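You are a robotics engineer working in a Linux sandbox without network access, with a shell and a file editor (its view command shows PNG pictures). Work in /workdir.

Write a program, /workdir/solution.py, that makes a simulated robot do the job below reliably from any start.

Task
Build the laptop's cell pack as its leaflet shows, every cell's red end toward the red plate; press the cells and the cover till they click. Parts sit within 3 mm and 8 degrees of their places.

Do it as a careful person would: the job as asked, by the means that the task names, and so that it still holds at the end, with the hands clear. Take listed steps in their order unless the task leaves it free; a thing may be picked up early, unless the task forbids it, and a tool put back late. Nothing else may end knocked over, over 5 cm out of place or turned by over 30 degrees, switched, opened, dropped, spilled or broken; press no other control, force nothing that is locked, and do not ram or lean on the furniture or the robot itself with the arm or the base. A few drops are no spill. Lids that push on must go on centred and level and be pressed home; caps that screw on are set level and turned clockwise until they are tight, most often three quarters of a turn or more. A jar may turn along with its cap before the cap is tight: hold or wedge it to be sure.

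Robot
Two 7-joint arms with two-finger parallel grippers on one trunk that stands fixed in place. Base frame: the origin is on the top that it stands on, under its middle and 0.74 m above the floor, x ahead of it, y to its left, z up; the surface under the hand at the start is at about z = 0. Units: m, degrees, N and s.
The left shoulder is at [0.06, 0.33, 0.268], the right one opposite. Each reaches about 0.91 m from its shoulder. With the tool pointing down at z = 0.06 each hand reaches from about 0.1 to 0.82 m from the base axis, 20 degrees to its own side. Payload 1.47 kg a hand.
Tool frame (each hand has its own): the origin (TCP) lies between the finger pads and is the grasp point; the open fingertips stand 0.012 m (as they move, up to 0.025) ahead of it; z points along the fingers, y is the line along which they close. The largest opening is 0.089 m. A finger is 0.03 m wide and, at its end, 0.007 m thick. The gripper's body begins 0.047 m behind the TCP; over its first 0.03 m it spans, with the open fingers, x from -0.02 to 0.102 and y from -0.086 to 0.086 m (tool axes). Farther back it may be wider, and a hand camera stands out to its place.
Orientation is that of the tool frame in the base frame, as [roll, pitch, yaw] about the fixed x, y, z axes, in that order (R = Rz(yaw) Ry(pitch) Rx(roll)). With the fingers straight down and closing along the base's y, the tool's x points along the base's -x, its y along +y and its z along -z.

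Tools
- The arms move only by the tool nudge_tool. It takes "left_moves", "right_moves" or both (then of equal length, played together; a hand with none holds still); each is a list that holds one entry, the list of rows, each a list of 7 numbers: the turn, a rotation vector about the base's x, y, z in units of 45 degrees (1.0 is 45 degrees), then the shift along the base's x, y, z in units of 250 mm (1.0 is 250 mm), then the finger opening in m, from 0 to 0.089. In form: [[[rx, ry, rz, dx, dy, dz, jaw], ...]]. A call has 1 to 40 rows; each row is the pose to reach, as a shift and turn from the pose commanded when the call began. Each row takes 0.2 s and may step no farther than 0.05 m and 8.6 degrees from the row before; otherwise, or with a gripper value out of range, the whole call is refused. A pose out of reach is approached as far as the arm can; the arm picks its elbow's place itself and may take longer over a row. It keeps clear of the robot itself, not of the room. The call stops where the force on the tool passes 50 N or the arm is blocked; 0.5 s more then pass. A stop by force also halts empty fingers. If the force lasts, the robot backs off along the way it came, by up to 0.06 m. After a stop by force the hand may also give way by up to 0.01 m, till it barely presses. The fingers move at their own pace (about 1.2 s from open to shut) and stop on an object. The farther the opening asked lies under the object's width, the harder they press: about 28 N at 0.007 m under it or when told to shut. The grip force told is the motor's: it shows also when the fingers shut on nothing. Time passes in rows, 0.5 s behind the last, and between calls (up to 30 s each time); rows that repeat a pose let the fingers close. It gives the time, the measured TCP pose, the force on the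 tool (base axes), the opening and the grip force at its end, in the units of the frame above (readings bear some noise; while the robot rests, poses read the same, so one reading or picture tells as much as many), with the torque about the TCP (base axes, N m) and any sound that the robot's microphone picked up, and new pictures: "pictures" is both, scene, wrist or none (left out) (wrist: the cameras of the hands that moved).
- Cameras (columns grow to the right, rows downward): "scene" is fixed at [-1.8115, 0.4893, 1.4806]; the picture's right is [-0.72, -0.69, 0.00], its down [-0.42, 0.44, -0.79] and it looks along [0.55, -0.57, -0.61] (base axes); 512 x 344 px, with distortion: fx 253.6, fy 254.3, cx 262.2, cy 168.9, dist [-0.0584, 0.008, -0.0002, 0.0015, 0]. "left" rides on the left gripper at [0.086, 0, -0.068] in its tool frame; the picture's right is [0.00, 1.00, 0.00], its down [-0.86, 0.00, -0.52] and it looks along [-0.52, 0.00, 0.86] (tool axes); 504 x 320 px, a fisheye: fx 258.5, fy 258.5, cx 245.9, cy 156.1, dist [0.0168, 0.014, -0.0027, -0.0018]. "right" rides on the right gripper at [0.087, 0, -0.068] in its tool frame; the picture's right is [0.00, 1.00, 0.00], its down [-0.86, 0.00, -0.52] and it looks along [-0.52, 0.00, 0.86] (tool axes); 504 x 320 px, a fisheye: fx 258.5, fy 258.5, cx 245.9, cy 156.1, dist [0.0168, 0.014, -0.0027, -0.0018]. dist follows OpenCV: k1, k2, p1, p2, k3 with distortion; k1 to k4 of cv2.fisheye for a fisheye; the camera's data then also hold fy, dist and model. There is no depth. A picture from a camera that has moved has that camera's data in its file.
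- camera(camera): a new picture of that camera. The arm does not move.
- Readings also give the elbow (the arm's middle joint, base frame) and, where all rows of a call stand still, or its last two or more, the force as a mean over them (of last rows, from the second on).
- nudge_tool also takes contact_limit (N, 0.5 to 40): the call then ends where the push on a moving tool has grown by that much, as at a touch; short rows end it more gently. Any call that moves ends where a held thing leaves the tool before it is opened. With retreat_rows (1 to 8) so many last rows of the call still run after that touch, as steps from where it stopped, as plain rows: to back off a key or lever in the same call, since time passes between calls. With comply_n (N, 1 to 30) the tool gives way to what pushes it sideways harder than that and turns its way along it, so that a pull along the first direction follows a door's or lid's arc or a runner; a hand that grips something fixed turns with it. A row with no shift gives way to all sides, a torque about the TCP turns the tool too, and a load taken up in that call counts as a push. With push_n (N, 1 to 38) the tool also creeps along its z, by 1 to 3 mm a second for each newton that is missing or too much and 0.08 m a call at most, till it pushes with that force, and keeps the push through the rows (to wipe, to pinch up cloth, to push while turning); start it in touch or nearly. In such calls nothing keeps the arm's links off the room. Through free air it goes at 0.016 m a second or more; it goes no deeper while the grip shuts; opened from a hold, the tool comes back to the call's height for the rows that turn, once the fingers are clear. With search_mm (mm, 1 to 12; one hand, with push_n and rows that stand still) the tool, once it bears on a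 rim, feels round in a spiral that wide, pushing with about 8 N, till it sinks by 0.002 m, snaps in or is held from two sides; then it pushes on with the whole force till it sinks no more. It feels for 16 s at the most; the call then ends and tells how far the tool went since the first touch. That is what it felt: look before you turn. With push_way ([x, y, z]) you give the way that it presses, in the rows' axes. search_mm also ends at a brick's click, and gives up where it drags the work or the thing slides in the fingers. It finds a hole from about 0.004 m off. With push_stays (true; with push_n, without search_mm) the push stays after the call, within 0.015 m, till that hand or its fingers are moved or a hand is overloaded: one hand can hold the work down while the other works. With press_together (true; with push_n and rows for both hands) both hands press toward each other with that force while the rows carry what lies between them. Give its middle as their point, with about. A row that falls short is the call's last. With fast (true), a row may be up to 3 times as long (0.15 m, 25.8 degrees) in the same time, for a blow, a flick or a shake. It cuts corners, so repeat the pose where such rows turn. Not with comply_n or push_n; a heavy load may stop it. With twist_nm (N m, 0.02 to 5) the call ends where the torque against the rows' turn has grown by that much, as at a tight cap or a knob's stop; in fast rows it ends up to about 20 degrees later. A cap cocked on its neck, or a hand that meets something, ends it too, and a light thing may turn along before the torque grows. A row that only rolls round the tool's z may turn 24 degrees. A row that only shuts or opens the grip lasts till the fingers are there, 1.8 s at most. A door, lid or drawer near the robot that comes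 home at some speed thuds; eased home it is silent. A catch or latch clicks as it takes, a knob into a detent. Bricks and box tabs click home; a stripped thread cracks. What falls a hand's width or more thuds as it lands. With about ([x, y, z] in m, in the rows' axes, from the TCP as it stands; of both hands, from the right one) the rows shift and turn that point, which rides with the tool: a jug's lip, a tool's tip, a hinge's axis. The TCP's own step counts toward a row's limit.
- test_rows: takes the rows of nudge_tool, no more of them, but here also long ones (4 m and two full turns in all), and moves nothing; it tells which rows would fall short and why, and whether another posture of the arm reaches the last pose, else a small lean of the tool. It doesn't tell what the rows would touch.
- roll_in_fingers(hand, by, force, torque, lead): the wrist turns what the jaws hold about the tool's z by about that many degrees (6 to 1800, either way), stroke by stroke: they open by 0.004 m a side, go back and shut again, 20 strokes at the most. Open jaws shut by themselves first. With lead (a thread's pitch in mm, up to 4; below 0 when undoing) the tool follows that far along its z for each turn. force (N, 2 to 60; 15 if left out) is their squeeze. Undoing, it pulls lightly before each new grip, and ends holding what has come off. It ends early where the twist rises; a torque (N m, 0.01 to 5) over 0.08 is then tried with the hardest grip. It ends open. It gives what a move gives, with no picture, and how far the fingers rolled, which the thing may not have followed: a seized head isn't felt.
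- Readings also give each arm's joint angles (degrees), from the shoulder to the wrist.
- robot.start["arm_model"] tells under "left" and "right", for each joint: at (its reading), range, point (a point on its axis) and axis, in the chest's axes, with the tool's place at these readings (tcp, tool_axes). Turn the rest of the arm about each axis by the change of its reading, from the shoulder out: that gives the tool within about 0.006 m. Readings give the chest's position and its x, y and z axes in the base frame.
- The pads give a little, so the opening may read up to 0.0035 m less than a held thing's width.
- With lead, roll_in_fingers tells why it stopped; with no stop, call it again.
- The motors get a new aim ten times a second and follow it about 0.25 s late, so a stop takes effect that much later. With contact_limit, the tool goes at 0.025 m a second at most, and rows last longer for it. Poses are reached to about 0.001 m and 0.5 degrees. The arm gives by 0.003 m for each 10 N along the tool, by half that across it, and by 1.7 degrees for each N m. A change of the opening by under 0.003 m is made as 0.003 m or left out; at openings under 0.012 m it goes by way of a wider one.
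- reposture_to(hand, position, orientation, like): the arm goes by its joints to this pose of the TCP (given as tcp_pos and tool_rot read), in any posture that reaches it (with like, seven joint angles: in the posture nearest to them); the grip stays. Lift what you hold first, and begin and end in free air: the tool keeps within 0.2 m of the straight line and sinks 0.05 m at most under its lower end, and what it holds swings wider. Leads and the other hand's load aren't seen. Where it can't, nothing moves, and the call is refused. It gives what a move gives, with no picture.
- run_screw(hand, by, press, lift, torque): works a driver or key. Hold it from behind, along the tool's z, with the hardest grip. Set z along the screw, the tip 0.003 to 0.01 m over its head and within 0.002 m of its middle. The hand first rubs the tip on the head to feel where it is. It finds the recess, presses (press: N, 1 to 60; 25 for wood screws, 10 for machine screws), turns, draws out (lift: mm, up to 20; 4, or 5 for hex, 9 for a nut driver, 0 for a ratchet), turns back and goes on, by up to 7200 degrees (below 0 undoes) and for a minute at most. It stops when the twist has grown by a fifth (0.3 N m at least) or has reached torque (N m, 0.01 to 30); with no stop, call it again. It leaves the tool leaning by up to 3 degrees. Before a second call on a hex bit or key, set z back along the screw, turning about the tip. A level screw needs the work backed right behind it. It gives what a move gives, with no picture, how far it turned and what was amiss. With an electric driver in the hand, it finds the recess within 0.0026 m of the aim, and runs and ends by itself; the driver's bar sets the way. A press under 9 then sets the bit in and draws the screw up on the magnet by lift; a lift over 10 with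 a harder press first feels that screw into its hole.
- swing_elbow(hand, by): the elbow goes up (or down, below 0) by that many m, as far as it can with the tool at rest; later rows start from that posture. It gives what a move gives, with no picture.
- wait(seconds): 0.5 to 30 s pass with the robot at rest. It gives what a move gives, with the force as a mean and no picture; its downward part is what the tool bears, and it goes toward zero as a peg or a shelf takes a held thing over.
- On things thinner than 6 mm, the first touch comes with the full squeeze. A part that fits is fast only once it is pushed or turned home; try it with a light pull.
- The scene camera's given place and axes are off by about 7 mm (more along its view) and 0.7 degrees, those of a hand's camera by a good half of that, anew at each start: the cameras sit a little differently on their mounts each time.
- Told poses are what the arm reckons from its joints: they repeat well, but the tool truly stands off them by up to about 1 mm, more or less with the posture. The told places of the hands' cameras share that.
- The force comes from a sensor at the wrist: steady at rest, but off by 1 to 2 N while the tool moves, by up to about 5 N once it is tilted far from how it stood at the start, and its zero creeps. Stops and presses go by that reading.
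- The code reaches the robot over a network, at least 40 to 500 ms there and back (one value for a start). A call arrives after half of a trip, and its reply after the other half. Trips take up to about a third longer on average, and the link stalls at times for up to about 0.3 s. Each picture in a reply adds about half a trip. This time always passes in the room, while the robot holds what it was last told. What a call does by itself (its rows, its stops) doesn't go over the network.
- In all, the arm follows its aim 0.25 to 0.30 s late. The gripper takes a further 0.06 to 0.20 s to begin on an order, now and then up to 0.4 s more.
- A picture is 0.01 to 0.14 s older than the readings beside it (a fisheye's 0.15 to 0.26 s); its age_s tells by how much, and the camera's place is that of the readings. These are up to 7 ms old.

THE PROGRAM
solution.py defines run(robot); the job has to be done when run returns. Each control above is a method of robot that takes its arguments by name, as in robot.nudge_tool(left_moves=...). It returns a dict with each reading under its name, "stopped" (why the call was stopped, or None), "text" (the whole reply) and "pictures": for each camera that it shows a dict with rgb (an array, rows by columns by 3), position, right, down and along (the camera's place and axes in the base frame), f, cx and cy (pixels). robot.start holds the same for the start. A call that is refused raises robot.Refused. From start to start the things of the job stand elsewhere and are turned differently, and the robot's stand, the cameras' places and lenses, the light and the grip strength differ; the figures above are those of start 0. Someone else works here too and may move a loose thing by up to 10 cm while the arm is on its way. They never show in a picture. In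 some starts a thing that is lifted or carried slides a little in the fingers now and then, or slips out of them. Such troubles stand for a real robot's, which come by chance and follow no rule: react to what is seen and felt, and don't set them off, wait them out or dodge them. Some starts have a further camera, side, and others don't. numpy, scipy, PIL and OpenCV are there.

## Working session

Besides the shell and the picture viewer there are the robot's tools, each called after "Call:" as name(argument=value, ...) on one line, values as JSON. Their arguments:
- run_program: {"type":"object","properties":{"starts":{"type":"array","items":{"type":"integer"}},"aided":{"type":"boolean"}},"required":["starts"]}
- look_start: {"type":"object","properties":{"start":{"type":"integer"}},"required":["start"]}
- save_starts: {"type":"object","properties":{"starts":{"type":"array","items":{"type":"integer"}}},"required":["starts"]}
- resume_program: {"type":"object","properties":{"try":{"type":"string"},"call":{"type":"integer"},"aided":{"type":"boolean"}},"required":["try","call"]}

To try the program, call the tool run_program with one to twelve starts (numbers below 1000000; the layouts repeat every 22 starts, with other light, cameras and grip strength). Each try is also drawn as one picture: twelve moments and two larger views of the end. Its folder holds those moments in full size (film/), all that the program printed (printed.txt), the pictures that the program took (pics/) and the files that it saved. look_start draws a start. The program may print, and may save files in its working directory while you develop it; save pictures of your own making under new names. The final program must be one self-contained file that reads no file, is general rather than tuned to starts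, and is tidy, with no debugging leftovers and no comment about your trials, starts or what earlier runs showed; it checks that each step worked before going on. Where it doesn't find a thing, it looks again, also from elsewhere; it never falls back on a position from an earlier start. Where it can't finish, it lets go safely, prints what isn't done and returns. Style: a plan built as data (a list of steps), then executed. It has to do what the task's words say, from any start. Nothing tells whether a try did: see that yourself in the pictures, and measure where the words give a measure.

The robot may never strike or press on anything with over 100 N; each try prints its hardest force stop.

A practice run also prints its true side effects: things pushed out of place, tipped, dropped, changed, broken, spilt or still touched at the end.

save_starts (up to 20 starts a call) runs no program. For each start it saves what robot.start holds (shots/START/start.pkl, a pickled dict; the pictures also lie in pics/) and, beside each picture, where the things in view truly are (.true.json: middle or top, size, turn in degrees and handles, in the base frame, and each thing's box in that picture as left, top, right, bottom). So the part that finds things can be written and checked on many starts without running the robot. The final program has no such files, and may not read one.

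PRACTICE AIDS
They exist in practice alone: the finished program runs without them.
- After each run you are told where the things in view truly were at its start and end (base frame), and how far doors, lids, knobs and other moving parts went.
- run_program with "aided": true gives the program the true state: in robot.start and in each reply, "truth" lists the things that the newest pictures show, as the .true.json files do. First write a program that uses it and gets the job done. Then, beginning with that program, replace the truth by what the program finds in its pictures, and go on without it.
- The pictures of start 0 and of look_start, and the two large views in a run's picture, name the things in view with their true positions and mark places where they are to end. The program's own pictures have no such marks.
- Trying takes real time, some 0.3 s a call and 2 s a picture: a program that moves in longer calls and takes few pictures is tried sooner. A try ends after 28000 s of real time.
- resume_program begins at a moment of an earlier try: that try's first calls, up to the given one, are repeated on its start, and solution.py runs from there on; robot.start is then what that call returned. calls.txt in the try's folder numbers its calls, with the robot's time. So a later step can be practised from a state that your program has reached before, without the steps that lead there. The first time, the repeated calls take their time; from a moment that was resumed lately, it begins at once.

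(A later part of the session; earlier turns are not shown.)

```bash
cd /workdir; cat src/d_vision.py src/e_shapes.py
```

```text
# ---------------------------------------------------------------- pictures

TABLE_COLOUR = np.array([48.0, 90.0, 90.0], np.float32)
CAMERA_MOUNT = pose(0.0865, 0, -0.0685, pitch=-31.13) @ pose(yaw=90)

# For each paint: the mixes of red, green and blue in which it stands out, and the least step that counts as an edge.
PAINTS = {'green': ([(0, 1, -1)], 10), 'red': ([(1, -1.2, 0)], 18), 'pink': ([(1, -1, 0)], 18),
          'white': ([(0.1, 0.5, 0.4)], 22), 'case': ([(0.75, -0.5, -0.5)], 7),
          'black': ([(-0.33, -0.33, -0.33), (1.5, -1, -1)], 14),
          'front strip': ([(0.1, 0.5, 0.4)], 18), 'rear strip': ([(0.1, 0.5, 0.4)], 18)}


def ramp(values, low, high):
    return np.clip((values - low) / (high - low), 0, 1)


def sample(image, pixels):
    pixels = pixels.astype(np.float32)
    return cv2.remap(image, pixels[..., 0], pixels[..., 1], cv2.INTER_LINEAR, borderMode=cv2.BORDER_REPLICATE)


class View:
    """A picture of a hand's camera, its colours balanced by the table's."""

    def __init__(self, picture, tool, mount, covers=(), load=()):
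        self.tool, self.mount = tool, mount
        self.covers, self.load = list(covers), list(load)
        self.focal = np.array([picture['f'], picture['fy']])
        self.centre = np.array([picture['cx'], picture['cy']])
        self.lens = np.r_[1.0, picture['dist']]
        rgb = picture['rgb'].astype(np.float32)
        red, green, blue = cv2.split(cv2.GaussianBlur(rgb, (0, 0), 1.5))
        table = (green > 1.3 * red) & (blue > 1.25 * red) & (blue > 0.8 * green) & (green > 25)
        self.rgb = rgb * (TABLE_COLOUR / np.median(rgb[table], 0) if table.sum() > 500 else 1.0)
        self.size = np.array(rgb.shape[1::-1])

    @property
    def camera(self):
        return self.tool @ self.mount

    def pixels(self, points, camera=None):
        seen = carried(inverse(self.camera if camera is None else camera), points)
        off_axis = np.maximum(np.hypot(seen[..., 0], seen[..., 1]), 1e-9)
        angle = np.minimum(np.arctan2(off_axis, seen[..., 2]), 1.45)
        scale = angle * np.polyval(self.lens[::-1], angle ** 2) / off_axis
        return self.centre + self.focal * seen[..., :2] * scale[..., None]

    def shows(self, points, border=6):
        """Which points lie in the picture with nothing of the robot in front of them."""
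        pixels = self.pixels(points)
        shown = ((pixels > border) & (pixels < self.size - border)).all(-1)
        shown &= np.linalg.norm(pixels - self.centre, axis=-1) < 0.55 * self.size[0]
        for shape, place in self.covers + self.load:
            shown[shown] = ~shape.hides(place, self.camera[:3, 3], points[shown])
        return shown

    def share(self, colour, points):
        """How much of a colour the picture has at these points; not a number where too few are seen."""
        shown = self.shows(points)
        if shown.mean() < 0.4:
            return np.nan
        return sample(self.classes[colour], self.pixels(points[shown])[None]).mean()

    def lightness(self, points):
        return sample(self.rgb, self.pixels(points)[None])[..., 1:].mean()

    @cached_property
    def classes(self):
        """How much each pixel looks like each of the job's colours, from 0 to 1."""
        red, green, blue = cv2.split(np.log(cv2.GaussianBlur(self.rgb, (0, 0), 0.7) + 3))
        warm, cold, light = red - green, blue - green, green - np.log(TABLE_COLOUR[1])
        grey = ramp(abs(warm), 0.32, 0.18) * ramp(abs(cold + 0.04), 0.3, 0.2)
        return {'table': ramp(warm, -0.25, -0.42) * ramp(cold, -0.28, -0.16),
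                'green': ramp(warm, -0.15, -0.4) * ramp(cold, -0.16, -0.3),
                'red': ramp(warm - cold, 0.35, 0.6) * ramp(warm, 0.15, 0.4),
                'pink': ramp(warm, 0.15, 0.28) * ramp(warm - cold, 0.6, 0.45) * ramp(cold, -0.08, 0.0),
                'white': grey * ramp(light, 0.15, 0.45),
                'dark': ramp(warm, -0.42, -0.25) * ramp(light, 0.0, -0.35),
                'black': ramp(warm, -0.45, -0.28) * ramp(warm, 0.3, 0.15) * ramp(light, 0.15, -0.1),
                'pale': ramp(warm, -0.4, -0.25) * ramp(warm, 0.25, 0.12) * ramp(light, -0.15, 0.2),
                'dim': ramp(light, 0.05, -0.6)}


# ---------------------------------------------------------------- shapes, and fitting them to pictures

class Solid:
    """A convex body. With a paint, its outline is looked for; without one, it only hides what lies behind it."""

    def __init__(self, corners, paint=None, spacing=2.5 * MM):
        hull = ConvexHull(corners)
        self.corners, self.paint, self.spacing, self.faces = corners, paint, spacing, hull.equations
        self.planes = np.unique(hull.equations.round(9), axis=0)
        points, directions, faces = [], [], []
        for face, k in product(range(len(hull.simplices)) if paint else (), range(3)):
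            other = hull.neighbors[face, k]
            if face < other and not np.allclose(self.faces[face], self.faces[other], atol=1e-7):
                start, end = corners[np.delete(hull.simplices[face], k)]
                length = np.linalg.norm(end - start)
                count = int(np.ceil(length / spacing)) if length > 0.3 * MM else 0
                for share in (np.arange(count) + 0.5) / max(count, 1):
                    points.append(start + share * (end - start))
                    directions.append((end - start) / length)
                    faces.append((face, other))
        self.points, self.directions, self.sides = np.array(points), np.array(directions), np.array(faces)

    def outline(self, eye):
        """Points on the outline as seen from the eye, the outline's direction there and the way out of it."""
        facing = (self.faces[:, :3] @ eye + self.faces[:, 3] > 0)[self.sides]
        on = facing[:, 0] != facing[:, 1]
        outward = unit(np.cross(self.directions[on], self.points[on] - eye))
        outward *= np.sign(((self.points[on] - self.corners.mean(0)) * outward).sum(1, keepdims=True))
        return self.points[on], self.directions[on], outward

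    def gaps(self, points):
        return (points @ self.planes[:, :3].T + self.planes[:, 3]).max(-1)

    def moved(self, place):
        return Solid(carried(place, self.corners), self.paint, self.spacing)

    def hides(self, eye, points, grown=0.0):
        at_eye = self.planes[:, :3] @ eye + self.planes[:, 3] - grown
        at_points = points @ self.planes[:, :3].T + self.planes[:, 3] - grown
        with np.errstate(divide='ignore', invalid='ignore'):
            crossing = at_eye / (at_eye - at_points)
        enters = np.where((at_eye > 0) & (at_points <= 0), crossing, 0.0).max(-1)
        leaves = np.where((at_eye <= 0) & (at_points > 0), crossing, 1.0).min(-1)
        return (enters < leaves) & ~((at_eye > 0) & (at_points > 0)).any(-1)


class Shape:
    """Solids that move as one. The shell's case is open at the top, and does not hide what lies in it."""

    def __init__(self, *solids, margin=1.2 * MM):
        self.solids, self.margin = solids, margin

    def hides(self, place, eye, points):
        eye, points = carried(inverse(place), eye), carried(inverse(place), points)
        return np.any([solid.hides(eye, points, self.margin) for solid in self.solids], 0)

    def outline(self, eye):
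        found = []
        for solid in (solid for solid in self.solids if solid.paint):
            points, directions, outward = solid.outline(eye)
            toward, beside = unit(eye - points), points + 0.6 * MM * outward
            clear = np.ones(len(points), bool)
            for other in self.solids:
                if other is not solid and (other.paint != 'case' or solid.paint == 'case'):
                    clear &= ~other.hides(eye, points + 0.3 * MM * toward, -0.05 * MM)
                    if other.paint is None:
                        clear &= ~other.hides(eye, beside + 0.3 * MM * toward, 0.1 * MM)
                    elif other.paint == solid.paint:
                        clear &= ~other.hides(eye, 2 * beside - eye, 0.1 * MM)
            found.append((points[clear], directions[clear], outward[clear], np.full(clear.sum(), solid.paint)))
        return [np.concatenate(column) for column in zip(*found)]


@dataclass
class Edges:
    """Outline points of a shape, and the edges that a picture has across them."""
    view: View
    points: np.ndarray
    normals: np.ndarray
    found: np.ndarray
    clear: np.ndarray

    def misses(self, place, camera=None):
        return ((self.view.pixels(carried(place, self.points), camera) - self.found) * self.normals).sum(1)


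def find_edges(view, shape, place, reach, covers=()):
    """Looks for edges of the right paint within so many pixels of the shape's outline."""
    eye = view.camera[:3, 3]
    points, directions, outward, paints = shape.outline(carried(inverse(place), eye))
    shown = view.shows(carried(place, points))
    for cover, cover_place in covers:
        shown &= ~cover.hides(cover_place, eye, carried(place, points))
    points, directions, outward, paints = points[shown], directions[shown], outward[shown], paints[shown]
    pixels = view.pixels(carried(place, points))
    if not len(points):
        return Edges(view, points, pixels, pixels, shown[shown])
    along = unit(view.pixels(carried(place, points + MM * directions)) - pixels)
    normals = along[:, ::-1] * [1, -1]
    normals *= np.sign(((view.pixels(carried(place, points + MM * outward)) - pixels) * normals).sum(1))[:, None]
    offsets = np.arange(-reach - 1.5, reach + 1.6, 0.5)
    across = pixels[:, None] + offsets[:, None] * normals[:, None]
    steps = np.zeros((len(points), len(offsets) - 4))
    for paint in set(paints):
        mine, (mixes, least) = paints == paint, PAINTS[paint]
        colours = sum(sample(view.rgb, across[mine] + k * along[mine, None]) for k in (-1.2, 0, 1.2)) / 3
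        profile = colours @ np.transpose(mixes)
        steps[mine] = (profile[:, :-4] + profile[:, 1:-3] - profile[:, 3:-1] - profile[:, 4:]).max(-1) / least
    offsets = offsets[2:-2]
    peaks = (steps[:, 1:-1] >= steps[:, :-2]) & (steps[:, 1:-1] > steps[:, 2:])
    best = (peaks * np.maximum(steps[:, 1:-1], 0) / (1 + (offsets[1:-1] / reach) ** 2)).argmax(1) + 1
    rows = np.arange(len(points))
    before, peak, after = (steps[rows, best + k] for k in (-1, 0, 1))
    offset = offsets[best] + 0.25 * np.clip((after - before) / np.maximum(2 * peak - before - after, 1e-6), -1, 1)
    return Edges(view, points, normals, pixels + offset[:, None] * normals, peaks[rows, best - 1] & (peak > 1))


def solve(misses, start, slack, scale):
    """Robust least squares. The unknowns are expected within their slack of zero; scale is an ordinary miss."""
    values, free = np.array(start, float), np.flatnonzero(slack)
    firmness = 1 / np.asarray(slack, float)[free] ** 2
    missed = misses(values)
    slopes = np.stack([(misses(values + 0.01 * np.eye(len(values))[k]) - missed) / 0.01 for k in free], 1)
    step = np.zeros(len(free))
    for _ in range(6):
        weights = 1 / (1 + ((missed + slopes @ step) / scale) ** 2) ** 2 / max(1.0, scale) ** 2
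        normal = slopes.T @ (slopes * weights[:, None]) + np.diag(firmness)
        step = -np.linalg.solve(normal, slopes.T @ (weights * missed) + firmness * values[free])
    values[free] += step
    return values


@dataclass
class Fit:
    place: np.ndarray
    match: float


def fit(views, shape, guess, slack, reaches=(8, 4, 2, 2), covers=()):
    """Moves a shape from the guess till its outline lies on the pictures' edges. The slack is in mm and degrees."""
    values, slack = np.zeros(7), np.r_[slack, 0.3]
    for reach in reaches:
        edges = [find_edges(view, shape, guess @ small_move(values[:6]), reach, covers) for view in views]

        def misses(trial):
            place = guess @ small_move(trial[:6])
            return np.concatenate([each.misses(place)[each.clear] for each in edges]) + trial[6]

        values = solve(misses, values, slack, 0.5 * reach)
    count = sum(len(each.points) for each in edges)
    return Fit(guess @ small_move(values[:6]), (abs(misses(values)) < 1.0).sum() / max(count, 25))


def agreement(views, shape, place):
    """The share of a shape's outline that lies on the pictures' edges."""
    edges = [find_edges(view, shape, place, 2) for view in views]
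    on = np.concatenate([each.clear & (abs(each.misses(place)) < 1.0) for each in edges])
    return on.sum() / max(len(on), 25)


def adjust_mount(views, shape, places, anchor):
    """The camera's true mount, from pictures of one thing whose place in each is known roughly; and the worst match."""
    mount, values = views[0].mount, np.zeros(13)
    slack = [4, 4, 4, 0.8, 0.8, 0.8, 20, 20, 0, 0, 0, 10, 0.3]
    for scale in (8, 2, 1, 1, 1):
        edges = [find_edges(view, shape, place, 2) for view, place in zip(views, places)]

        def misses(trial):
            moved, place = mount @ small_move(trial[:6]), anchor @ small_move(trial[6:12])
            return [each.misses(place, each.view.tool @ moved)[each.clear] + trial[12] for each in edges]

        values = solve(lambda trial: np.concatenate(misses(trial)), values, slack, scale)
        if scale == 1:
            to_seen = mount @ inverse(mount @ small_move(values[:6]))
            places = [view.tool @ to_seen @ inverse(view.tool) @ anchor @ small_move(values[6:12]) for view in views]
    matches = [(abs(missed) < 1).sum() / max(len(each.points), 25) for missed, each in zip(misses(values), edges)]
    return mount @ small_move(values[:6]), anchor @ small_move(values[6:12]), min(matches)


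def disc(x, radius):
    """A ring of corners about the x axis; in mm."""
    angles = np.arange(24) * np.pi / 12
    return np.stack([np.full(24, x), radius * np.cos(angles), radius * np.sin(angles)], 1) * MM


def slab(half_length, half_width, zs, corner):
    """The corners of a flat box with cut-off upright edges; in mm."""
    return np.vstack([box((-half_length, half_length), (corner - half_width, half_width - corner), zs),
                      box((corner - half_length, half_length - corner), (-half_width, half_width), zs)])


def hand_shape(gap):
    """What the fingers and the gripper's body hide, in the tool's frame."""
    tip, half = fingertip(gap) / MM, gap / MM / 2
    solids = [Solid(box((-36, 36), (-50, 50), (-60, -49)))]
    for way in (1, -1):
        solids += [Solid(box((-15, 15), (way * half, way * (half + 7)), (tip - 14, tip))),
                   Solid(box((-15, 15), (way * half, way * (half + 12)), (tip - 45, tip - 13))),
                   Solid(np.vstack([box((-15, 15), (way * (half + 1), way * (half + 15)), (tip - 46, tip - 38)),
                                    box((-15, 15), (way * (half + 1), way * (half + 48)), (tip - 76, tip - 68))]))]
    return Shape(*solids)


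# ---------------------------------------------------------------- the things on the table

@dataclass(eq=False)
class Kind:
    """A kind of thing, its length along x. The pattern lists (colour, is it there, xs, ys) as seen from above at
    the level; size and pattern are in mm. A fit that matches as well as trusted is not questioned. A thing that
    has fallen over counts as a kind of its own, whose proper kind is the upright one."""
    name: str
    size: tuple
    shape: Shape
    height: float = 0.0
    pattern: tuple = ()
    level: float = 0.0
    yaws: range = range(0)
    trusted: float = 0.62
    count: int = 1
    proper: 'Kind' = None

    @property
    def upright(self):
        return self.proper or self

    @property
    def thin(self):
        return min(self.size) < 3

    @property
    def paint(self):
        return self.shape.solids[0].paint

    @cached_property
    def opaque(self):
        return Shape(*(solid for solid in self.shape.solids if solid.paint != 'case'), margin=0.5 * MM)

    @cached_property
    def blocks(self):
        """The lower and the upper corners of boxes that cover it."""
        corners = [solid.corners for solid in self.opaque.solids]
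        return np.array([each.min(0) for each in corners]), np.array([each.max(0) for each in corners])

    @cached_property
    def hull(self):
        return Solid(np.vstack([solid.corners for solid in self.shape.solids]))

    def balls(self, place):
        radius = np.hypot(*sorted(self.size)[:2]) / 2 * MM if self is not COVER else 0.016
        reach = np.maximum(np.array(self.size[:2]) / 2 * MM - 0.7 * radius, 0)
        spots = [np.linspace(-each, each, 1 + int(np.ceil(each / radius))) for each in reach]
        return tuple((*middle, radius) for middle in carried(place, np.array(list(product(*spots, [0.0])))))


@dataclass(eq=False)
class Part:
    """A thing on the table, or in a rack or the shell: its pose is then kept in that base's frame."""
    kind: Kind
    local: np.ndarray
    base: 'Part' = None
    failures: list = field(default_factory=list)

    @property
    def place(self):
        return self.base.place @ self.local if self.base else self.local

    @place.setter
    def place(self, place):
        self.local = inverse(self.base.place) @ place if self.base else place

    def gaps(self, points):
        return self.kind.hull.gaps(carried(inverse(self.place), points))


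def rim(colour, length, width, beyond):
    """Pattern rows that ask for another colour beyond each side of a rectangle."""
    along, across = np.linspace(-0.4, 0.4, 4) * length, (-width / 4, width / 4)
    return tuple(row for way in (1, -1) for row in ((colour, False, along, (way * (width / 2 + beyond),)),
                                                    (colour, False, (way * (length / 2 + beyond),), across)))


def shell_solids():
    solids = [Solid(slab(108.3, 28.95, (0, 4.7), 1), 'case', 4 * MM),
              Solid(box((-106.7, 106.7), (-26.8, 26.8), (4.6, 11.5)), 'case', 4 * MM)]
    solids += [Solid(box((-101.5, 101.5), (y - 1.2, y + 1.2), (2, 11))) for y in (20.2, -2, -24.2)]
    solids += [Solid(box((-106, 106), (y - 0.6, y + 0.6), (2, 11.4))) for y in (-26, 26)]
    solids += [Solid(box((x - 0.7, x + 0.7), (-26.7, 26.7), (2, 11.4))) for x in (-106, 106)]
    return solids


def mark_solids():
    """The red squares with a white plus on the shell's floor."""
    solids = []
    for x, y in product((-51, 18, 87), (-11.9, 10.3)):
        middle = np.array([x, y, 2.2]) * MM
        solids += [Solid(middle + box((-5.4, 5.4), (-5.7, 5.7), (-0.03, -0.02)), 'red'),
                   Solid(middle + box((-4, 4), (-0.96, 0.96), (-0.01, 0)), 'white', 1.5 * MM),
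                   Solid(middle + box((-0.96, 0.96), (-4, 4), (-0.01, 0)), 'white', 1.5 * MM)]
    return solids


def strip_solids():
    """The bright strip on each face of a plate: two discs and a bar."""
    for y, paint in ((-1.37, 'front strip'), (1.36, 'rear strip')):
        ends = np.vstack([carried(pose(yaw=90), disc(y + thick, 4.4)) for thick in (0, 0.01)])
        yield from (Solid(ends + [x * MM, 0, 0], paint, 1.5 * MM) for x in (-11.1, 11.1))
        yield Solid(box((-11, 11), (y, y + 0.01), (-1.7, 1.7)), paint)


SHELL = Kind('shell', (218, 58, 12), Shape(*shell_solids()), level=8, yaws=range(0, 180, 4),
             pattern=(('dark', True, range(-100, 101, 25), (-24, 24)), ('table', False, (-102, 102), (-20, 0, 20)),
                      ('white', False, (-48, -16, 0, 16, 48), (-13, 13)), *rim('dark', 218, 58, 9)))
COVER = Kind('cover', (218, 58, 20), Shape(Solid(box((-109, 109), (-29, 29), (-10, 9.9))),
                                           Solid(box((-52, 52), (-19, 19), (10, 10.05)), 'white', 1.5 * MM)),
             10 * MM, level=18, yaws=range(0, 180, 4), trusted=0.9,
             pattern=(('dark', True, (-100, -80, -62), (-22, 0, 22)), ('dark', True, (62, 80, 100), (-22, 0, 22)),
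                      ('white', True, (-48, -25, 0, 25, 48), (-14, 14)), *rim('white', 218, 58, 8)))
CELL = Kind('cell', (65, 18.4, 18.4),
            Shape(Solid(np.vstack([disc(-32.5, 8.8), disc(-32.1, 9.2), disc(21.9, 9.2)]), 'green'),
                  Solid(np.vstack([disc(21.9, 9.2), disc(32.1, 9.2), disc(32.5, 8.8)]), 'red')),
            9.2 * MM, level=10, yaws=range(0, 360, 10), trusted=0.8, count=6,
            pattern=(('green', True, (-26, -16, -6), (-4, 4)), ('green', True, (4, 14), (-4, 4)),
                     ('red', True, (27,), (-3, 3)), ('green', False, (-20, 0, 15), (-16, 16)),
                     ('green', False, (-44, 30), (0,)), ('white', False, (-20, 0, 20), (-16, 16))))
PLATES = {paint: Kind(f'{paint} plate', (47, 2.8, 17.6),
                      Shape(Solid(box((-23.45, 23.45), (-1.35, 1.35), (-8.8, 8.8)), paint, 1.5 * MM)), 8.8 * MM,
                      count=2 if paint == 'white' else 1)
          for paint in ('red', 'black', 'white')}
BOARD = Kind('guard board', (96, 2, 18), Shape(Solid(box((-48, 48), (-0.9, 0.9), (-9, 9)), 'green', 2 * MM)), 9 * MM)
THIN = (*PLATES.values(), BOARD)
# The black plate does not stand out against the shell, but its strip does.
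FACES = {kind: Shape(*kind.shape.solids, *(strip_solids() if kind.paint == 'black' else ())) for kind in THIN}
LYING = {kind: replace(kind, size=(kind.size[0], kind.size[2], kind.size[1]), height=kind.size[1] * MM / 2, proper=kind,
                       shape=Shape(*(solid.moved(inverse(ON_SIDE)) for solid in FACES[kind].solids))) for kind in THIN}
LEANING = {kind: replace(kind, proper=kind) for kind in THIN}
INVERTED_BOARD = replace(BOARD, proper=BOARD)
SLOTS = (-60, -20, 20, 60)
PLATE_RACK = Kind('plate rack', (150, 60, 4),
                  Shape(Solid(slab(75, 30, (0, 4.7), 3.5), 'pink', 4 * MM),
                        *(Solid(box((x - 4, x + 4), (-14, 14), (4.7, 11))) for x in SLOTS)),
                  level=4, yaws=range(0, 180, 5),
                  pattern=(('pink', True, (-70, -40, 0, 40, 70), (-25, 25)), ('table', False, (-70, 0, 70), (-25, 25)),
                           *rim('pink', 150, 60, 6)))
BOARD_RACK = Kind('board rack', (120, 44, 4),
                  Shape(Solid(slab(60, 22.2, (0, 4.7), 3.5), 'pink', 4 * MM),
                        *(Solid(box((x - 7, x + 7), (-4, 4), (4.7, 11))) for x in (-34, 34))),
                  level=4, yaws=range(0, 180, 5),
                  pattern=(('pink', True, (-55, -28, 0, 28, 55), (-17, 17)), ('table', False, (-55, 0, 55), (-17, 17)),
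                           *rim('pink', 120, 44, 6)))
CELL_REST = Kind('cell rest', (140, 80, 4),
                 Shape(Solid(slab(70, 40, (0, 4), 3.5), 'pink', 4 * MM),
                       *(Solid(box((x - 10, x + 10), (-22, 22), (4, 7))) for x in (-50, 0, 50))),
                 level=4, yaws=range(0, 180, 5), count=2,
                 pattern=(('pink', True, (-65, -25, 25, 65), (-35, 35)), ('table', False, (-65, 0, 65), (-35, 35)),
                          *rim('pink', 140, 80, 6)))
STAND = Kind('stand', (420, 193, 265),
             Shape(Solid(np.vstack([box((-212, 212), (0, 195), (-50, 0)), box((-212, 212), (135, 140), (265,))]))),
             yaws=range(-130, -49, 2),
             pattern=(('white', True, range(-200, 201, 40), (8,)), ('table', True, range(-200, 201, 40), (-6,)),
                      ('table', True, (-225, 225), (0,)), ('white', True, (-198, 198), (10,))))
```

```bash
cd /workdir; cat src/f_finding.py src/g_motion.py
```

```text
# ---------------------------------------------------------------- finding things

PITCH = 3 * MM
TABLE_GRID = lattice(np.arange(-0.06, 0.9, PITCH), np.arange(-0.9, 1.1, PITCH))


def overhead(views, level, steepest=1.3):
    """A grid of points at a level above the table, and maps of the colours seen there (a half where unseen)."""
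    eyes = np.array([view.camera[:3, 3] for view in views])
    low, high = (eyes[:, :2] - steepest * eyes[:, 2:]).min(0), (eyes[:, :2] + steepest * eyes[:, 2:]).max(0)
    rows, columns = (slice(*np.searchsorted(line, [low[k], high[k]]))
                     for k, line in enumerate((TABLE_GRID[:, 0, 0], TABLE_GRID[0, :, 1])))
    points = TABLE_GRID[rows, columns] + [0, 0, level]
    total, maps = np.full(points.shape[:2], 1e-6, np.float32), {}
    for view, eye in zip(views, eyes):
        slant = np.linalg.norm(points[..., :2] - eye[:2], axis=-1) / eye[2]
        weight = np.float32((slant < steepest) * view.shows(points, 2) / (1 + slant ** 2) ** 3)
        pixels = view.pixels(points)
        total += weight
        for colour, image in view.classes.items():
            maps[colour] = maps.get(colour, 0.5e-6) + weight * sample(image, pixels)
    return points, {colour: cv2.GaussianBlur(each / total, (0, 0), 0.7) for colour, each in maps.items()}, total > 1e-5


def spot(views, kind, least=0.3, steepest=1.3):
    """The places where the colours match a kind's pattern, with their scores; the best first."""
    points, maps, seen = overhead(views, kind.level * MM, steepest)
    pad = int(max(kind.size) * MM / 2 / PITCH) + 10
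    maps = {colour: cv2.copyMakeBorder(each, *[pad] * 4, cv2.BORDER_CONSTANT, value=0.5) for colour, each in maps.items()}
    best, yaws = np.zeros(seen.shape, np.float32), np.zeros(seen.shape)
    for yaw in kind.yaws:
        score = np.ones_like(best)
        for colour, wanted, xs, ys in kind.pattern:
            shifts = np.rint(carried(pose(yaw=yaw), box(xs, ys, [0]))[:, :2] / PITCH).astype(int) + pad
            share = sum(maps[colour][i:i + seen.shape[0], j:j + seen.shape[1]] for i, j in shifts) / len(shifts)
            score *= share if wanted else 1 - 0.8 * share
        yaws[score > best] = yaw
        best = np.maximum(best, score)
    best *= seen
    found = []
    while best.max(initial=0) > least and len(found) < 12:
        peak = np.unravel_index(best.argmax(), best.shape)
        place = pose(*points[peak][:2], kind.height, yaws[peak])
        found.append((float(best[peak]), place))
        best[(abs(carried(inverse(place), points)[..., :2]) < np.array(kind.size[:2]) * MM * [0.6, 0.8]).all(-1)] = 0
    return found


def shown_on(view, colour, grid, covers, unseen):
    """A map of a colour over a grid of points on the table, with another value where these covers hide them."""
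    masked = copy(view)
    masked.covers = view.covers + covers
    return np.where(masked.shows(grid), sample(view.classes[colour], view.pixels(grid)), unseen).astype(np.float32)


def colour_cue(view, kind, grid, covers):
    """Where a picture has a thin part's colour, and a function that scores poses of the part by how much of that they
    cover. What is hidden, or lies in a patch too wide for the part, counts next to nothing."""
    colour = 'pale' if kind.paint == 'white' else kind.paint
    gains = shown_on(view, colour, grid, covers, 0.27) - 0.3
    patches = gains > 0 if colour == 'black' else sample(view.classes[colour], view.pixels(grid)) > 0.3
    wide = cv2.morphologyEx(np.uint8(patches), cv2.MORPH_OPEN, np.ones((20, 20), np.uint8))
    gains[cv2.dilate(wide, np.ones((5, 5), np.uint8)) > 0] = gains[[0, -1]] = gains[:, [0, -1]] = -0.03
    gains = cv2.GaussianBlur(gains, (0, 0), 0.6)
    along = np.linspace(-0.45, 0.45, 9) * kind.size[0]
    border = np.vstack([box(along, [0], (-7, 7)), box(along[[0, -1]], [0], (-2.5, 2.5))])

    def score(cells, facing):
        return np.sqrt(facing @ (kind.size[1] / np.array(kind.size))) * sample(gains, cells(border)).mean(1)

    return gains > 0.2, score


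def strip_cue(view, kind, grid, covers):
    """The like for the black plate by its strip, which is lighter than the plate all round it."""
    dim = shown_on(view, 'dim', grid, [], 0.5)
    rims = np.vstack([box((-20, -11, 0, 11, 20), [0], (-7, 7)), box((-19, 19), [0], [0]), box([0], [0], (-4.5, 4.5))])
    discs = np.vstack([box((-13, -9.2, 9.2, 13), [0], (-1.8, 1.8)), box((-3, 3), [0], [0])])

    def score(cells, facing):
        contrast = np.sort(sample(dim, cells(rims)))[:, :3].mean(1) - np.sort(sample(dim, cells(discs)))[:, -3:].mean(1)
        return facing[:, 1] * np.maximum(contrast, -0.05)

    holes = cv2.morphologyEx(dim, cv2.MORPH_BLACKHAT, np.ones((9, 9), np.uint8))
    return cv2.morphologyEx(holes, cv2.MORPH_OPEN, np.ones((3, 3), np.uint8)) > 0.25, score


def strewn(views, kind, cue, middle, reach, covers, ground, random):
    """Poses near a point in which a thin part, standing or not, suits a cue in all pictures, with their scores; the
    best first. The covers are the things of like colour; the ground tells how high the part may lie at any points."""
    pitch, size = 1.5 * MM, np.array(kind.size) * MM
    grid = lattice(*(np.arange(each - reach - 0.05, each + reach + 0.05, pitch) for each in middle[:2]))
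    eyes = [view.camera[:3, 3] for view in views]
    hints, scorers = zip(*(cue(view, kind, grid, covers) for view in views))
    seeds = np.vstack([grid[hint] + (eye - grid[hint]) * 9 * MM / eye[2] for eye, hint in zip(eyes, hints)])
    seeds = seeds[(abs(seeds - middle)[:, :2] < reach).all(1)]
    if not len(seeds):
        return []

    def posed(states):
        places = np.tile(np.eye(4), (len(states), 1, 1))
        places[:, :3, :3] = turn_z(states[:, 3]) @ turn_y(states[:, 4]) @ turn_x(states[:, 5])
        places[:, :2, 3] = states[:, :2]
        places[:, 2, 3] = abs(places[:, 2, :3]) @ size / 2 + np.clip(states[:, 2], 0, ground(places[:, :3, 3]))
        return places

    def scores(states):
        places, total = posed(states), 0
        axes, middles = places[:, :3, :3], places[:, :3, 3]
        for eye, score in zip(eyes, scorers):
            def cells(probes):
                points = middles[:, None] + probes @ axes.transpose(0, 2, 1)
                behind = eye + (points - eye) * eye[2] / (eye[2] - points[..., 2:])
                return (behind - grid[0, 0])[..., 1::-1] / pitch

            total += score(cells, abs(np.einsum('ni,nij->nj', unit(eye - middles), axes)))
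        return total / len(views)

    states = random.uniform([-0.004, -0.004, -0.02, -1.6, -0.1, -1.6], [0.004, 0.004, 0.022, 1.6, 0.1, 1.6], (20000, 6))
    along = turn_z(states[:, 3])[:, :2, 0] * random.uniform(-0.012, 0.012, (len(states), 1))
    states[:, :2] += random.choice(seeds[:, :2], len(states)) + along
    for kept, scale in zip((600, 300, 120, 60, 30, 24, 24, 24, 24), np.geomspace(1.2, 0.15, 9)):
        states = states[np.argsort(-scores(states))]
        groups = np.c_[states[:, :2] // (0.1 / np.sqrt(kept)), abs(states[:, 5]) > 0.8]
        states, count = states[np.sort(np.unique(groups, axis=0, return_index=True)[1])[:kept]], 25 + 2400 // kept
        steps = random.normal(0, scale, (len(states), count, 6)) * [0.004, 0.004, 0.004, 0.12, 0.08, 0.3]
        trials = states[:, None] + steps * (random.random(steps.shape) < 0.6) * (np.arange(count) > 0)[:, None]
        states = trials[np.arange(len(states)), scores(trials.reshape(-1, 6)).reshape(-1, count).argmax(1)]
    return sorted(zip(scores(states), posed(states)), key=lambda each: -each[0])

# ---------------------------------------------------------------- moving the arms

CLUTTER = 0.03
MAST = [(-0.03, 0, 0.9, 0.04), (0, 0, 0.08, 0.056)]
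HEAD = (np.array([[0.0, 0.0, 0.85]]), np.array([0.1]))
GIVE = 0.3 * MM
JOINT_WEIGHTS = np.array([1.0, 1.0, 0.8, 0.8, 0.5, 0.5, 0.2])


def column(side):
    """The posts that an arm stands on: x, y, top and radius."""
    return [(*shoulder(side)[:2], 0.3, 0.068), (*shoulder(side)[:2], 0.076, 0.081)]


def awkwardness(side, joints):
    """A cost for a low elbow, a wrist that is bent backward and a wrung upper arm."""
    return (2 * ramp(links(side, joints)[0][:, 2, 2], 0.5, 0.2) + 2.5 * ramp(joints[:, 5], 0.4, 0)
            + 1.5 * ramp(abs(joints[:, 2]), 1.9, 2.7))


def span(kind, hold):
    """A held part's width between the fingers, in mm."""
    return kind.size[abs(hold[1, :3]).argmax()]


class Room:
    """The walls ahead and to the left, and the stands. Until these are seen, the far half of the table is taken."""

    def __init__(self):
        self.walls = np.array([0.7, 0.5])
        self.stands = None

    def gaps(self, middles, radii):
        gaps = [(self.walls - middles[..., :2]).min(-1) - 0.02]
        if self.stands is None:
            gaps.append(np.maximum(0.38 - middles[..., 0], middles[..., 2] - 0.275))
        gaps += [STAND.hull.gaps(carried(inverse(place), middles)) - 0.006 for place in self.stands or ()]
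        return np.min(gaps, 0) - radii

    def find_walls(self, views):
        """The table stands in a corner: the walls are where it ends."""
        points, maps, _ = overhead(views, 0.0, 2.2)
        table = cv2.morphologyEx(np.uint8(maps['table'] > 0.7), cv2.MORPH_OPEN, np.ones((11, 11), np.uint8)) > 0
        if table.any():
            self.walls = np.maximum(self.walls, np.quantile(points[table][:, :2], 0.998, axis=0) - 0.01)

    def find_stands(self, views):
        """Finds the stands, and notes in the pictures what they hide."""
        found = []
        for view in views:
            del view.covers[1:]
        for _, place in spot(views, STAND, 0.25, 2.0):
            if all(distance(place, other) > 0.39 for other in found) and place[0, 3] > 0.3:
                found.append(place)
        self.stands = max(found, self.stands or [], key=len)
        for view in views:
            view.covers += [(STAND.shape, place) for place in self.stands]


@dataclass
class Visit:
    """A pose of one arm's tool, and the postures on its way straight up from there."""
    arm: 'Arm'
    tool: np.ndarray
    rise: float
    way: np.ndarray
    gap: float
    load: tuple
    cost: float

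    @property
    def hover(self):
        return raised(self.tool, self.rise)

    def balls(self):
        middles, radii = arm_balls(self.arm.side, self.way[[0, -1]], self.gap, self.load)
        return middles.reshape(-1, 3), np.tile(radii, 2)


class Body:
    """The robot, with its latest readings."""

    def __init__(self, robot):
        self.robot, self.reply, self.room = robot, robot.start, Room()
        self.clicks = 0
        self.leeway = 0.0   # how much closer than otherwise the arms may come to things
        self.random = np.random.default_rng(0)
        self.arms = [Arm(self, side) for side in SIDES]

    def call(self, control, **arguments):
        try:
            self.reply = getattr(self.robot, control)(**arguments)
        except self.robot.Refused as refusal:
            raise Trouble(f'{control} was refused: {refusal}')
        self.clicks += any(sound in str(self.reply.get('heard')) for sound in ('snap', 'click'))
        return self.reply['stopped']


class Arm:
    def __init__(self, body, side):
        self.body, self.side = body, side
        self.mount = CAMERA_MOUNT.copy()
        self.aim, self.jaw = self.tool, FULL_GAP
        self.held, self.hold = None, None
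        self.shunned, self.barred = [], []   # postures and tool poses that have failed

    def reading(self, name):
        return np.array(self.body.reply[f'{self.side}_{name}'])

    @property
    def tool(self):
        return pose(*self.reading('tcp_pos'), *self.reading('tool_rot')[::-1])

    @property
    def joints(self):
        return np.radians(self.reading('joint angles'))

    @property
    def gap(self):
        return float(self.reading('finger_gap'))

    @property
    def other(self):
        return next(arm for arm in self.body.arms if arm is not self)

    @property
    def load(self):
        return self.held.kind.balls(self.hold) if self.held else ()

    def balls(self):
        return arm_balls(self.side, self.joints, self.gap, self.load)

    def grips(self, kind, hold):
        width = span(kind, hold) * MM
        return abs(self.gap - width) < min(3 * MM, 0.6 * width)

    @property
    def holds(self):
        return self.grips(self.held.kind, self.hold)

    def clearances(self, joints, gap, load, other=None, low=False):
        """For each posture, the gaps to the room, the table and the robot. When low, the fingers may come down."""
        middles, radii = arm_balls(self.side, joints, gap, load)
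        fore, wrist = np.s_[FIRST_FOREARM_BALL:], np.s_[FIRST_WRIST_BALL:]
        gaps = [self.body.room.gaps(middles, radii), ball_gaps(middles, radii, *HEAD),
                *(post_gaps(middles, radii, post) for post in MAST + column(self.other.side)),
                (middles[..., 2] - radii - CLUTTER)[..., :len(ARM_BALLS) if low else None],
                *(post_gaps(middles[..., fore, :], radii[fore], post) for post in column(self.side)),
                ball_gaps(middles[..., wrist, :], radii[wrist],
                          middles[..., :FIRST_FOREARM_BALL, :], radii[:FIRST_FOREARM_BALL])]
        if other:
            gaps.append(ball_gaps(middles, radii, *other) - 0.01)
        return np.stack([each.min(-1) for each in gaps], -1) + self.body.leeway

    def visit(self, tool, rise=0.0, gap=FULL_GAP, load=(), start=None):
        """The best way for this arm to come down to a pose from so far above, or None if there is none."""
        if any(in_line(tool, barred) and tool[2, 3] < barred[2, 3] + 0.01 for barred in self.barred):
            return None
        joints = postures(self.side, tool)
        joints = joints[limit_margin(joints) > 4]
        for shunned in self.shunned:
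            joints = joints[abs(joints - shunned).max(1) > 0.25]
        if not len(joints):
            return None
        start = self.joints if start is None else start

        def costs(ways):
            room = self.clearances(ways, gap, load, low=True).min((1, 2))
            margin = limit_margin(ways).min(1)
            agility = np.linalg.svd(jacobian(self.side, ways), compute_uv=False)[..., -1].min(1)
            effort = np.linalg.norm((ways[:, -1] - start) * JOINT_WEIGHTS, axis=1)
            cost = (3 * ramp(room, 0.05, 0) ** 2 + 2 * ramp(margin, 20, 4) ** 2 + 2 * ramp(agility, 0.1, 0.02) ** 2
                    + awkwardness(self.side, ways[:, 0]) + 0.4 * effort)
            return np.where((room > 0) & (margin > 4) & (agility > 0.02), cost, np.inf)

        cost = costs(joints[:, None])
        best = np.argsort(cost)[:np.isfinite(cost).sum()]
        if not len(best):
            return None
        ways = follow(self.side, joints[np.r_[best[:6], best[6::4]]], np.array([0, 0, rise]))
        cost = costs(ways)
        return Visit(self, tool, rise, ways[cost.argmin()], gap, load, cost.min()) if np.isfinite(cost.min()) else None

    def route(self, goal, other):
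        """Postures that lead to the goal on straight lines of the joints, clear of everything."""
        start, gap, load = self.joints, self.gap, self.load
        at_ends = self.clearances(np.array([start, goal]), gap, load, other)

        def free(joints):
            from_ends = np.linalg.norm((joints[:, None] - [start, goal]) * JOINT_WEIGHTS, axis=-1)
            needed = np.minimum((at_ends + 0.03 * from_ends[..., None]).min(1), 0.02) - 0.004
            return (self.clearances(joints, gap, load, other) > needed).all(1) & (limit_margin(joints) > -1)

        random, nodes, tested = self.body.random, np.array([start, goal]), {}
        for spread in (0.0, 0.25, 0.5, 0.9):
            if spread:
                extra = start + random.uniform(0, 1, (300, 1)) * (goal - start)
                extra += random.normal(0, spread, extra.shape) * random.uniform(0.3, 1, (300, 1))
                nodes = np.vstack([nodes, extra[free(extra) & (limit_margin(extra) > 8)][:60]])
            lengths = np.linalg.norm((nodes[:, None] - nodes) * JOINT_WEIGHTS, axis=-1) + 0.1
            for _ in range(500):
                for edge in (edge for edge, passable in tested.items() if not passable):
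                    lengths[edge] = lengths[edge[::-1]] = 0
                before = dijkstra(lengths, indices=0, return_predecessors=True)[1]
                if before[1] < 0:
                    break
                path = [1]
                while path[0]:
                    path.insert(0, before[path[0]])
                for edge in zip(path, path[1:]):
                    if edge not in tested:
                        ends = nodes[list(edge)]
                        tested[edge] = free(np.linspace(*ends, 3 + int(abs(ends[1] - ends[0]).max() / 0.05))).all()
                    if not tested[edge]:
                        break
                else:
                    return list(nodes[path[1:]])
        self.shunned.append(goal)
        raise Trouble(f'the {self.side} arm finds no free way')

    def reposture(self, goal, tool):
        """Tells whether the robot found a way to the posture."""
        try:
            stopped = self.body.call('reposture_to', hand=self.side, position=tool[:3, 3].tolist(),
                                     orientation=Rotation.from_matrix(tool[:3, :3]).as_euler('xyz', True).tolist(),
                                     like=np.degrees(goal).tolist())
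        except Trouble:
            return False
        self.settle(tool)
        if stopped:
            raise Trouble(f'the {self.side} arm was stopped on its way: {stopped}')
        return True

    def swing(self, goal, tool=None):
        """Goes to a posture by the joints, in parts that the robot keeps to; tells whether it did."""
        track = links(self.side, np.linspace(self.joints, goal, 13))[0][:, 5]
        astray = np.linalg.norm(track - np.linspace(track[0], track[-1], 13), axis=1).max()
        stride = np.degrees(abs(goal - self.joints)[:6].max())
        short = stride < 50 and astray < 0.12 and track[:, 2].min() > track[[0, -1], 2].min() - 0.03
        tool = tool_pose(self.side, goal) if tool is None else tool
        if short and self.reposture(goal, tool):
            middles = arm_balls(self.side, np.array([goal, self.joints]))[0]
            return np.linalg.norm(middles[0] - middles[1], axis=1).max() < 0.045
        if stride > 14 or stride > 4 and distance(self.tool, tool) > 0.05:
            return self.swing((self.joints + goal) / 2) and self.swing(goal, tool)
        try:
            self.move(tool, 0.02)
        except Trouble:
            return False
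        return True

    def travel(self, goal, tool=None, tries=3):
        for _ in range(tries):
            *stops, _ = self.route(goal, self.other.balls())
            if all(self.swing(stop) for stop in stops) and self.swing(goal, tool):
                return
        self.shunned.append(goal)
        raise Trouble(f'the {self.side} arm does not get to its posture')

    def park(self, clear_of):
        """Gets out of the way of these balls, unless it is already."""
        def parked(room):
            gaps = ball_gaps(*self.balls(), *clear_of)
            return gaps.min() > 0.005 and gaps[SHOULDER_BALLS:].min() > room and self.tool[2, 3] > 0.2

        if parked(0.06):
            return
        spots = [pose(*shoulder(self.side)[:2], height, SIDES[self.side] * angle) @ pose(reach) @ DOWN
                 for angle, reach, height in product(range(-75, 136, 30), (0.2, 0.32), (0.34, 0.5))]
        joints = np.vstack([postures(self.side, spot)[::5] for spot in spots])
        joints[:, 6] = np.clip(self.joints[6], -2.6, 2.6)
        room = self.clearances(joints, self.gap, self.load, self.other.balls()).min(1)
        gaps = ball_gaps(*arm_balls(self.side, joints, self.gap, self.load), *clear_of)
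        cost = (np.linalg.norm((joints - self.joints) * JOINT_WEIGHTS, axis=1) + awkwardness(self.side, joints)
                + 10 * ramp(gaps.min(1), 0.04, 0) + 4 * ramp(gaps[:, FIRST_FOREARM_BALL:].min(1), 0.25, 0.05))
        cost[(limit_margin(joints) < 10) | (room < 0.02) | (gaps.min(1) < 0.01)] = np.inf
        for _ in range(4 * np.isfinite(cost).any()):
            goal = joints[cost.argmin()]
            cost[abs(joints - goal).max(1) < 0.4] += 2
            with suppress(Trouble):
                self.travel(goal, tries=1)
            if parked(0.01):
                return
        raise Trouble(f'the {self.side} arm cannot make way')

    def go_above(self, visit, *later):
        """Goes to the top of a visit's way, the other arm making way for this visit and the later ones."""
        try:
            self.other.park([np.concatenate(each) for each in zip(*(each.balls() for each in (visit, *later)))])
        except Trouble:
            self.shunned.append(visit.way[0])
            raise
        self.travel(visit.way[-1], visit.hover)

    def settle(self, aim):
        """Keeps track of the pose that the arm is told to hold, which lies near the one that it reads."""
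        shift, turn = difference(self.tool, aim)
        self.aim = self.tool
        self.aim[:3, 3] += np.clip(shift, -0.7 * MM, 0.7 * MM)
        self.aim[:3, :3] = Rotation.from_rotvec(np.clip(turn, -0.005, 0.005)).as_matrix() @ self.aim[:3, :3]

    def rows(self, target, stride, rests=0):
        shift, turn = difference(self.aim, target)
        count = int(np.ceil(max(np.linalg.norm(shift) / stride, np.linalg.norm(turn) / 0.14, 0.1)))
        shares = np.r_[np.linspace(0, 1, min(count, 40 - rests) + 1)[1:], np.ones(rests)]
        rows = [[*(share * np.degrees(turn) / 45), *(share * shift / 0.25), self.jaw] for share in shares]
        return {f'{self.side}_moves': [np.array(rows).tolist()]}

    def move(self, target, stride=0.03, rests=0, **options):
        """Moves through free air on a straight line."""
        stopped = self.body.call('nudge_tool', **self.rows(target, stride, rests), **options)
        self.settle(target)
        if stopped:
            raise Trouble(f'the {self.side} hand was {stopped}')
        self.expect(target)

    def lift(self):
        if self.tool[2, 3] < 0.09:
            self.move(raised(self.aim, 0.1 - self.tool[2, 3]))

    def expect(self, target):
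        if distance(self.tool, target) > 3.5 * MM:
            self.barred.append(target)
            raise Trouble(f'the {self.side} hand falls short')

    def feel(self, target, force=3.0, stride=1.5 * MM):
        """Moves on a straight line till something is touched; tells whether that was so."""
        idle = self.reading('force')
        stopped = self.body.call('nudge_tool', **self.rows(target, stride), contact_limit=force)
        self.settle(self.tool if stopped else target)
        touched = bool(stopped) or np.linalg.norm(self.reading('force') - idle) > 0.6 * force
        if not touched:
            self.expect(target)
        return touched

    def wiggle(self):
        """Slides the held thing round in small circles under a light push, so that it drops over a rim."""
        count = np.arange(1, 25)
        size = np.minimum(0.3 + count / 20, 1) * (count < 24)
        rows = np.zeros((24, 7))
        rows[:, 2] = size * np.sin(1.25 * count) / 45
        rows[:, 3:5] = (size * [np.cos(count * np.pi / 4), np.sin(count * np.pi / 4)]).T * 2.2 * MM / 0.25
        rows[:, 6] = self.jaw
        self.body.call('nudge_tool', **{f'{self.side}_moves': [rows.tolist()]}, push_n=5)
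        self.aim = raised(self.tool, -GIVE * self.reading('force')[2])

    def push(self, depth, aside=(0.0, 0.0)):
        """Aims that much lower and aside, against whatever is there; tells whether the arm bore it."""
        target = pose(*aside, -depth) @ self.aim
        stopped = self.body.call('nudge_tool', **self.rows(target, 2 * MM, 2))
        self.aim = self.tool if stopped else target
        return not stopped

    def grip(self, opening):
        self.jaw = float(opening)
        if self.body.call('nudge_tool', **self.rows(self.aim, 1.0)):
            self.settle(self.tool)

    def view(self, picture):
        covers = [(hand_shape(self.gap), self.tool)] + [(STAND.shape, place) for place in self.body.room.stands or ()]
        load = [(self.held.kind.shape, self.tool @ self.hold)] if self.held else []
        return View(picture, self.tool, self.mount, covers, load)

    def look(self, target=None):
        """A picture of the hand's camera, after a move if there is a target."""
        self.move(self.aim if target is None else target, rests=0 if target is None else 2, pictures='wrist')
        return self.view(self.body.reply['pictures'][self.side])
```

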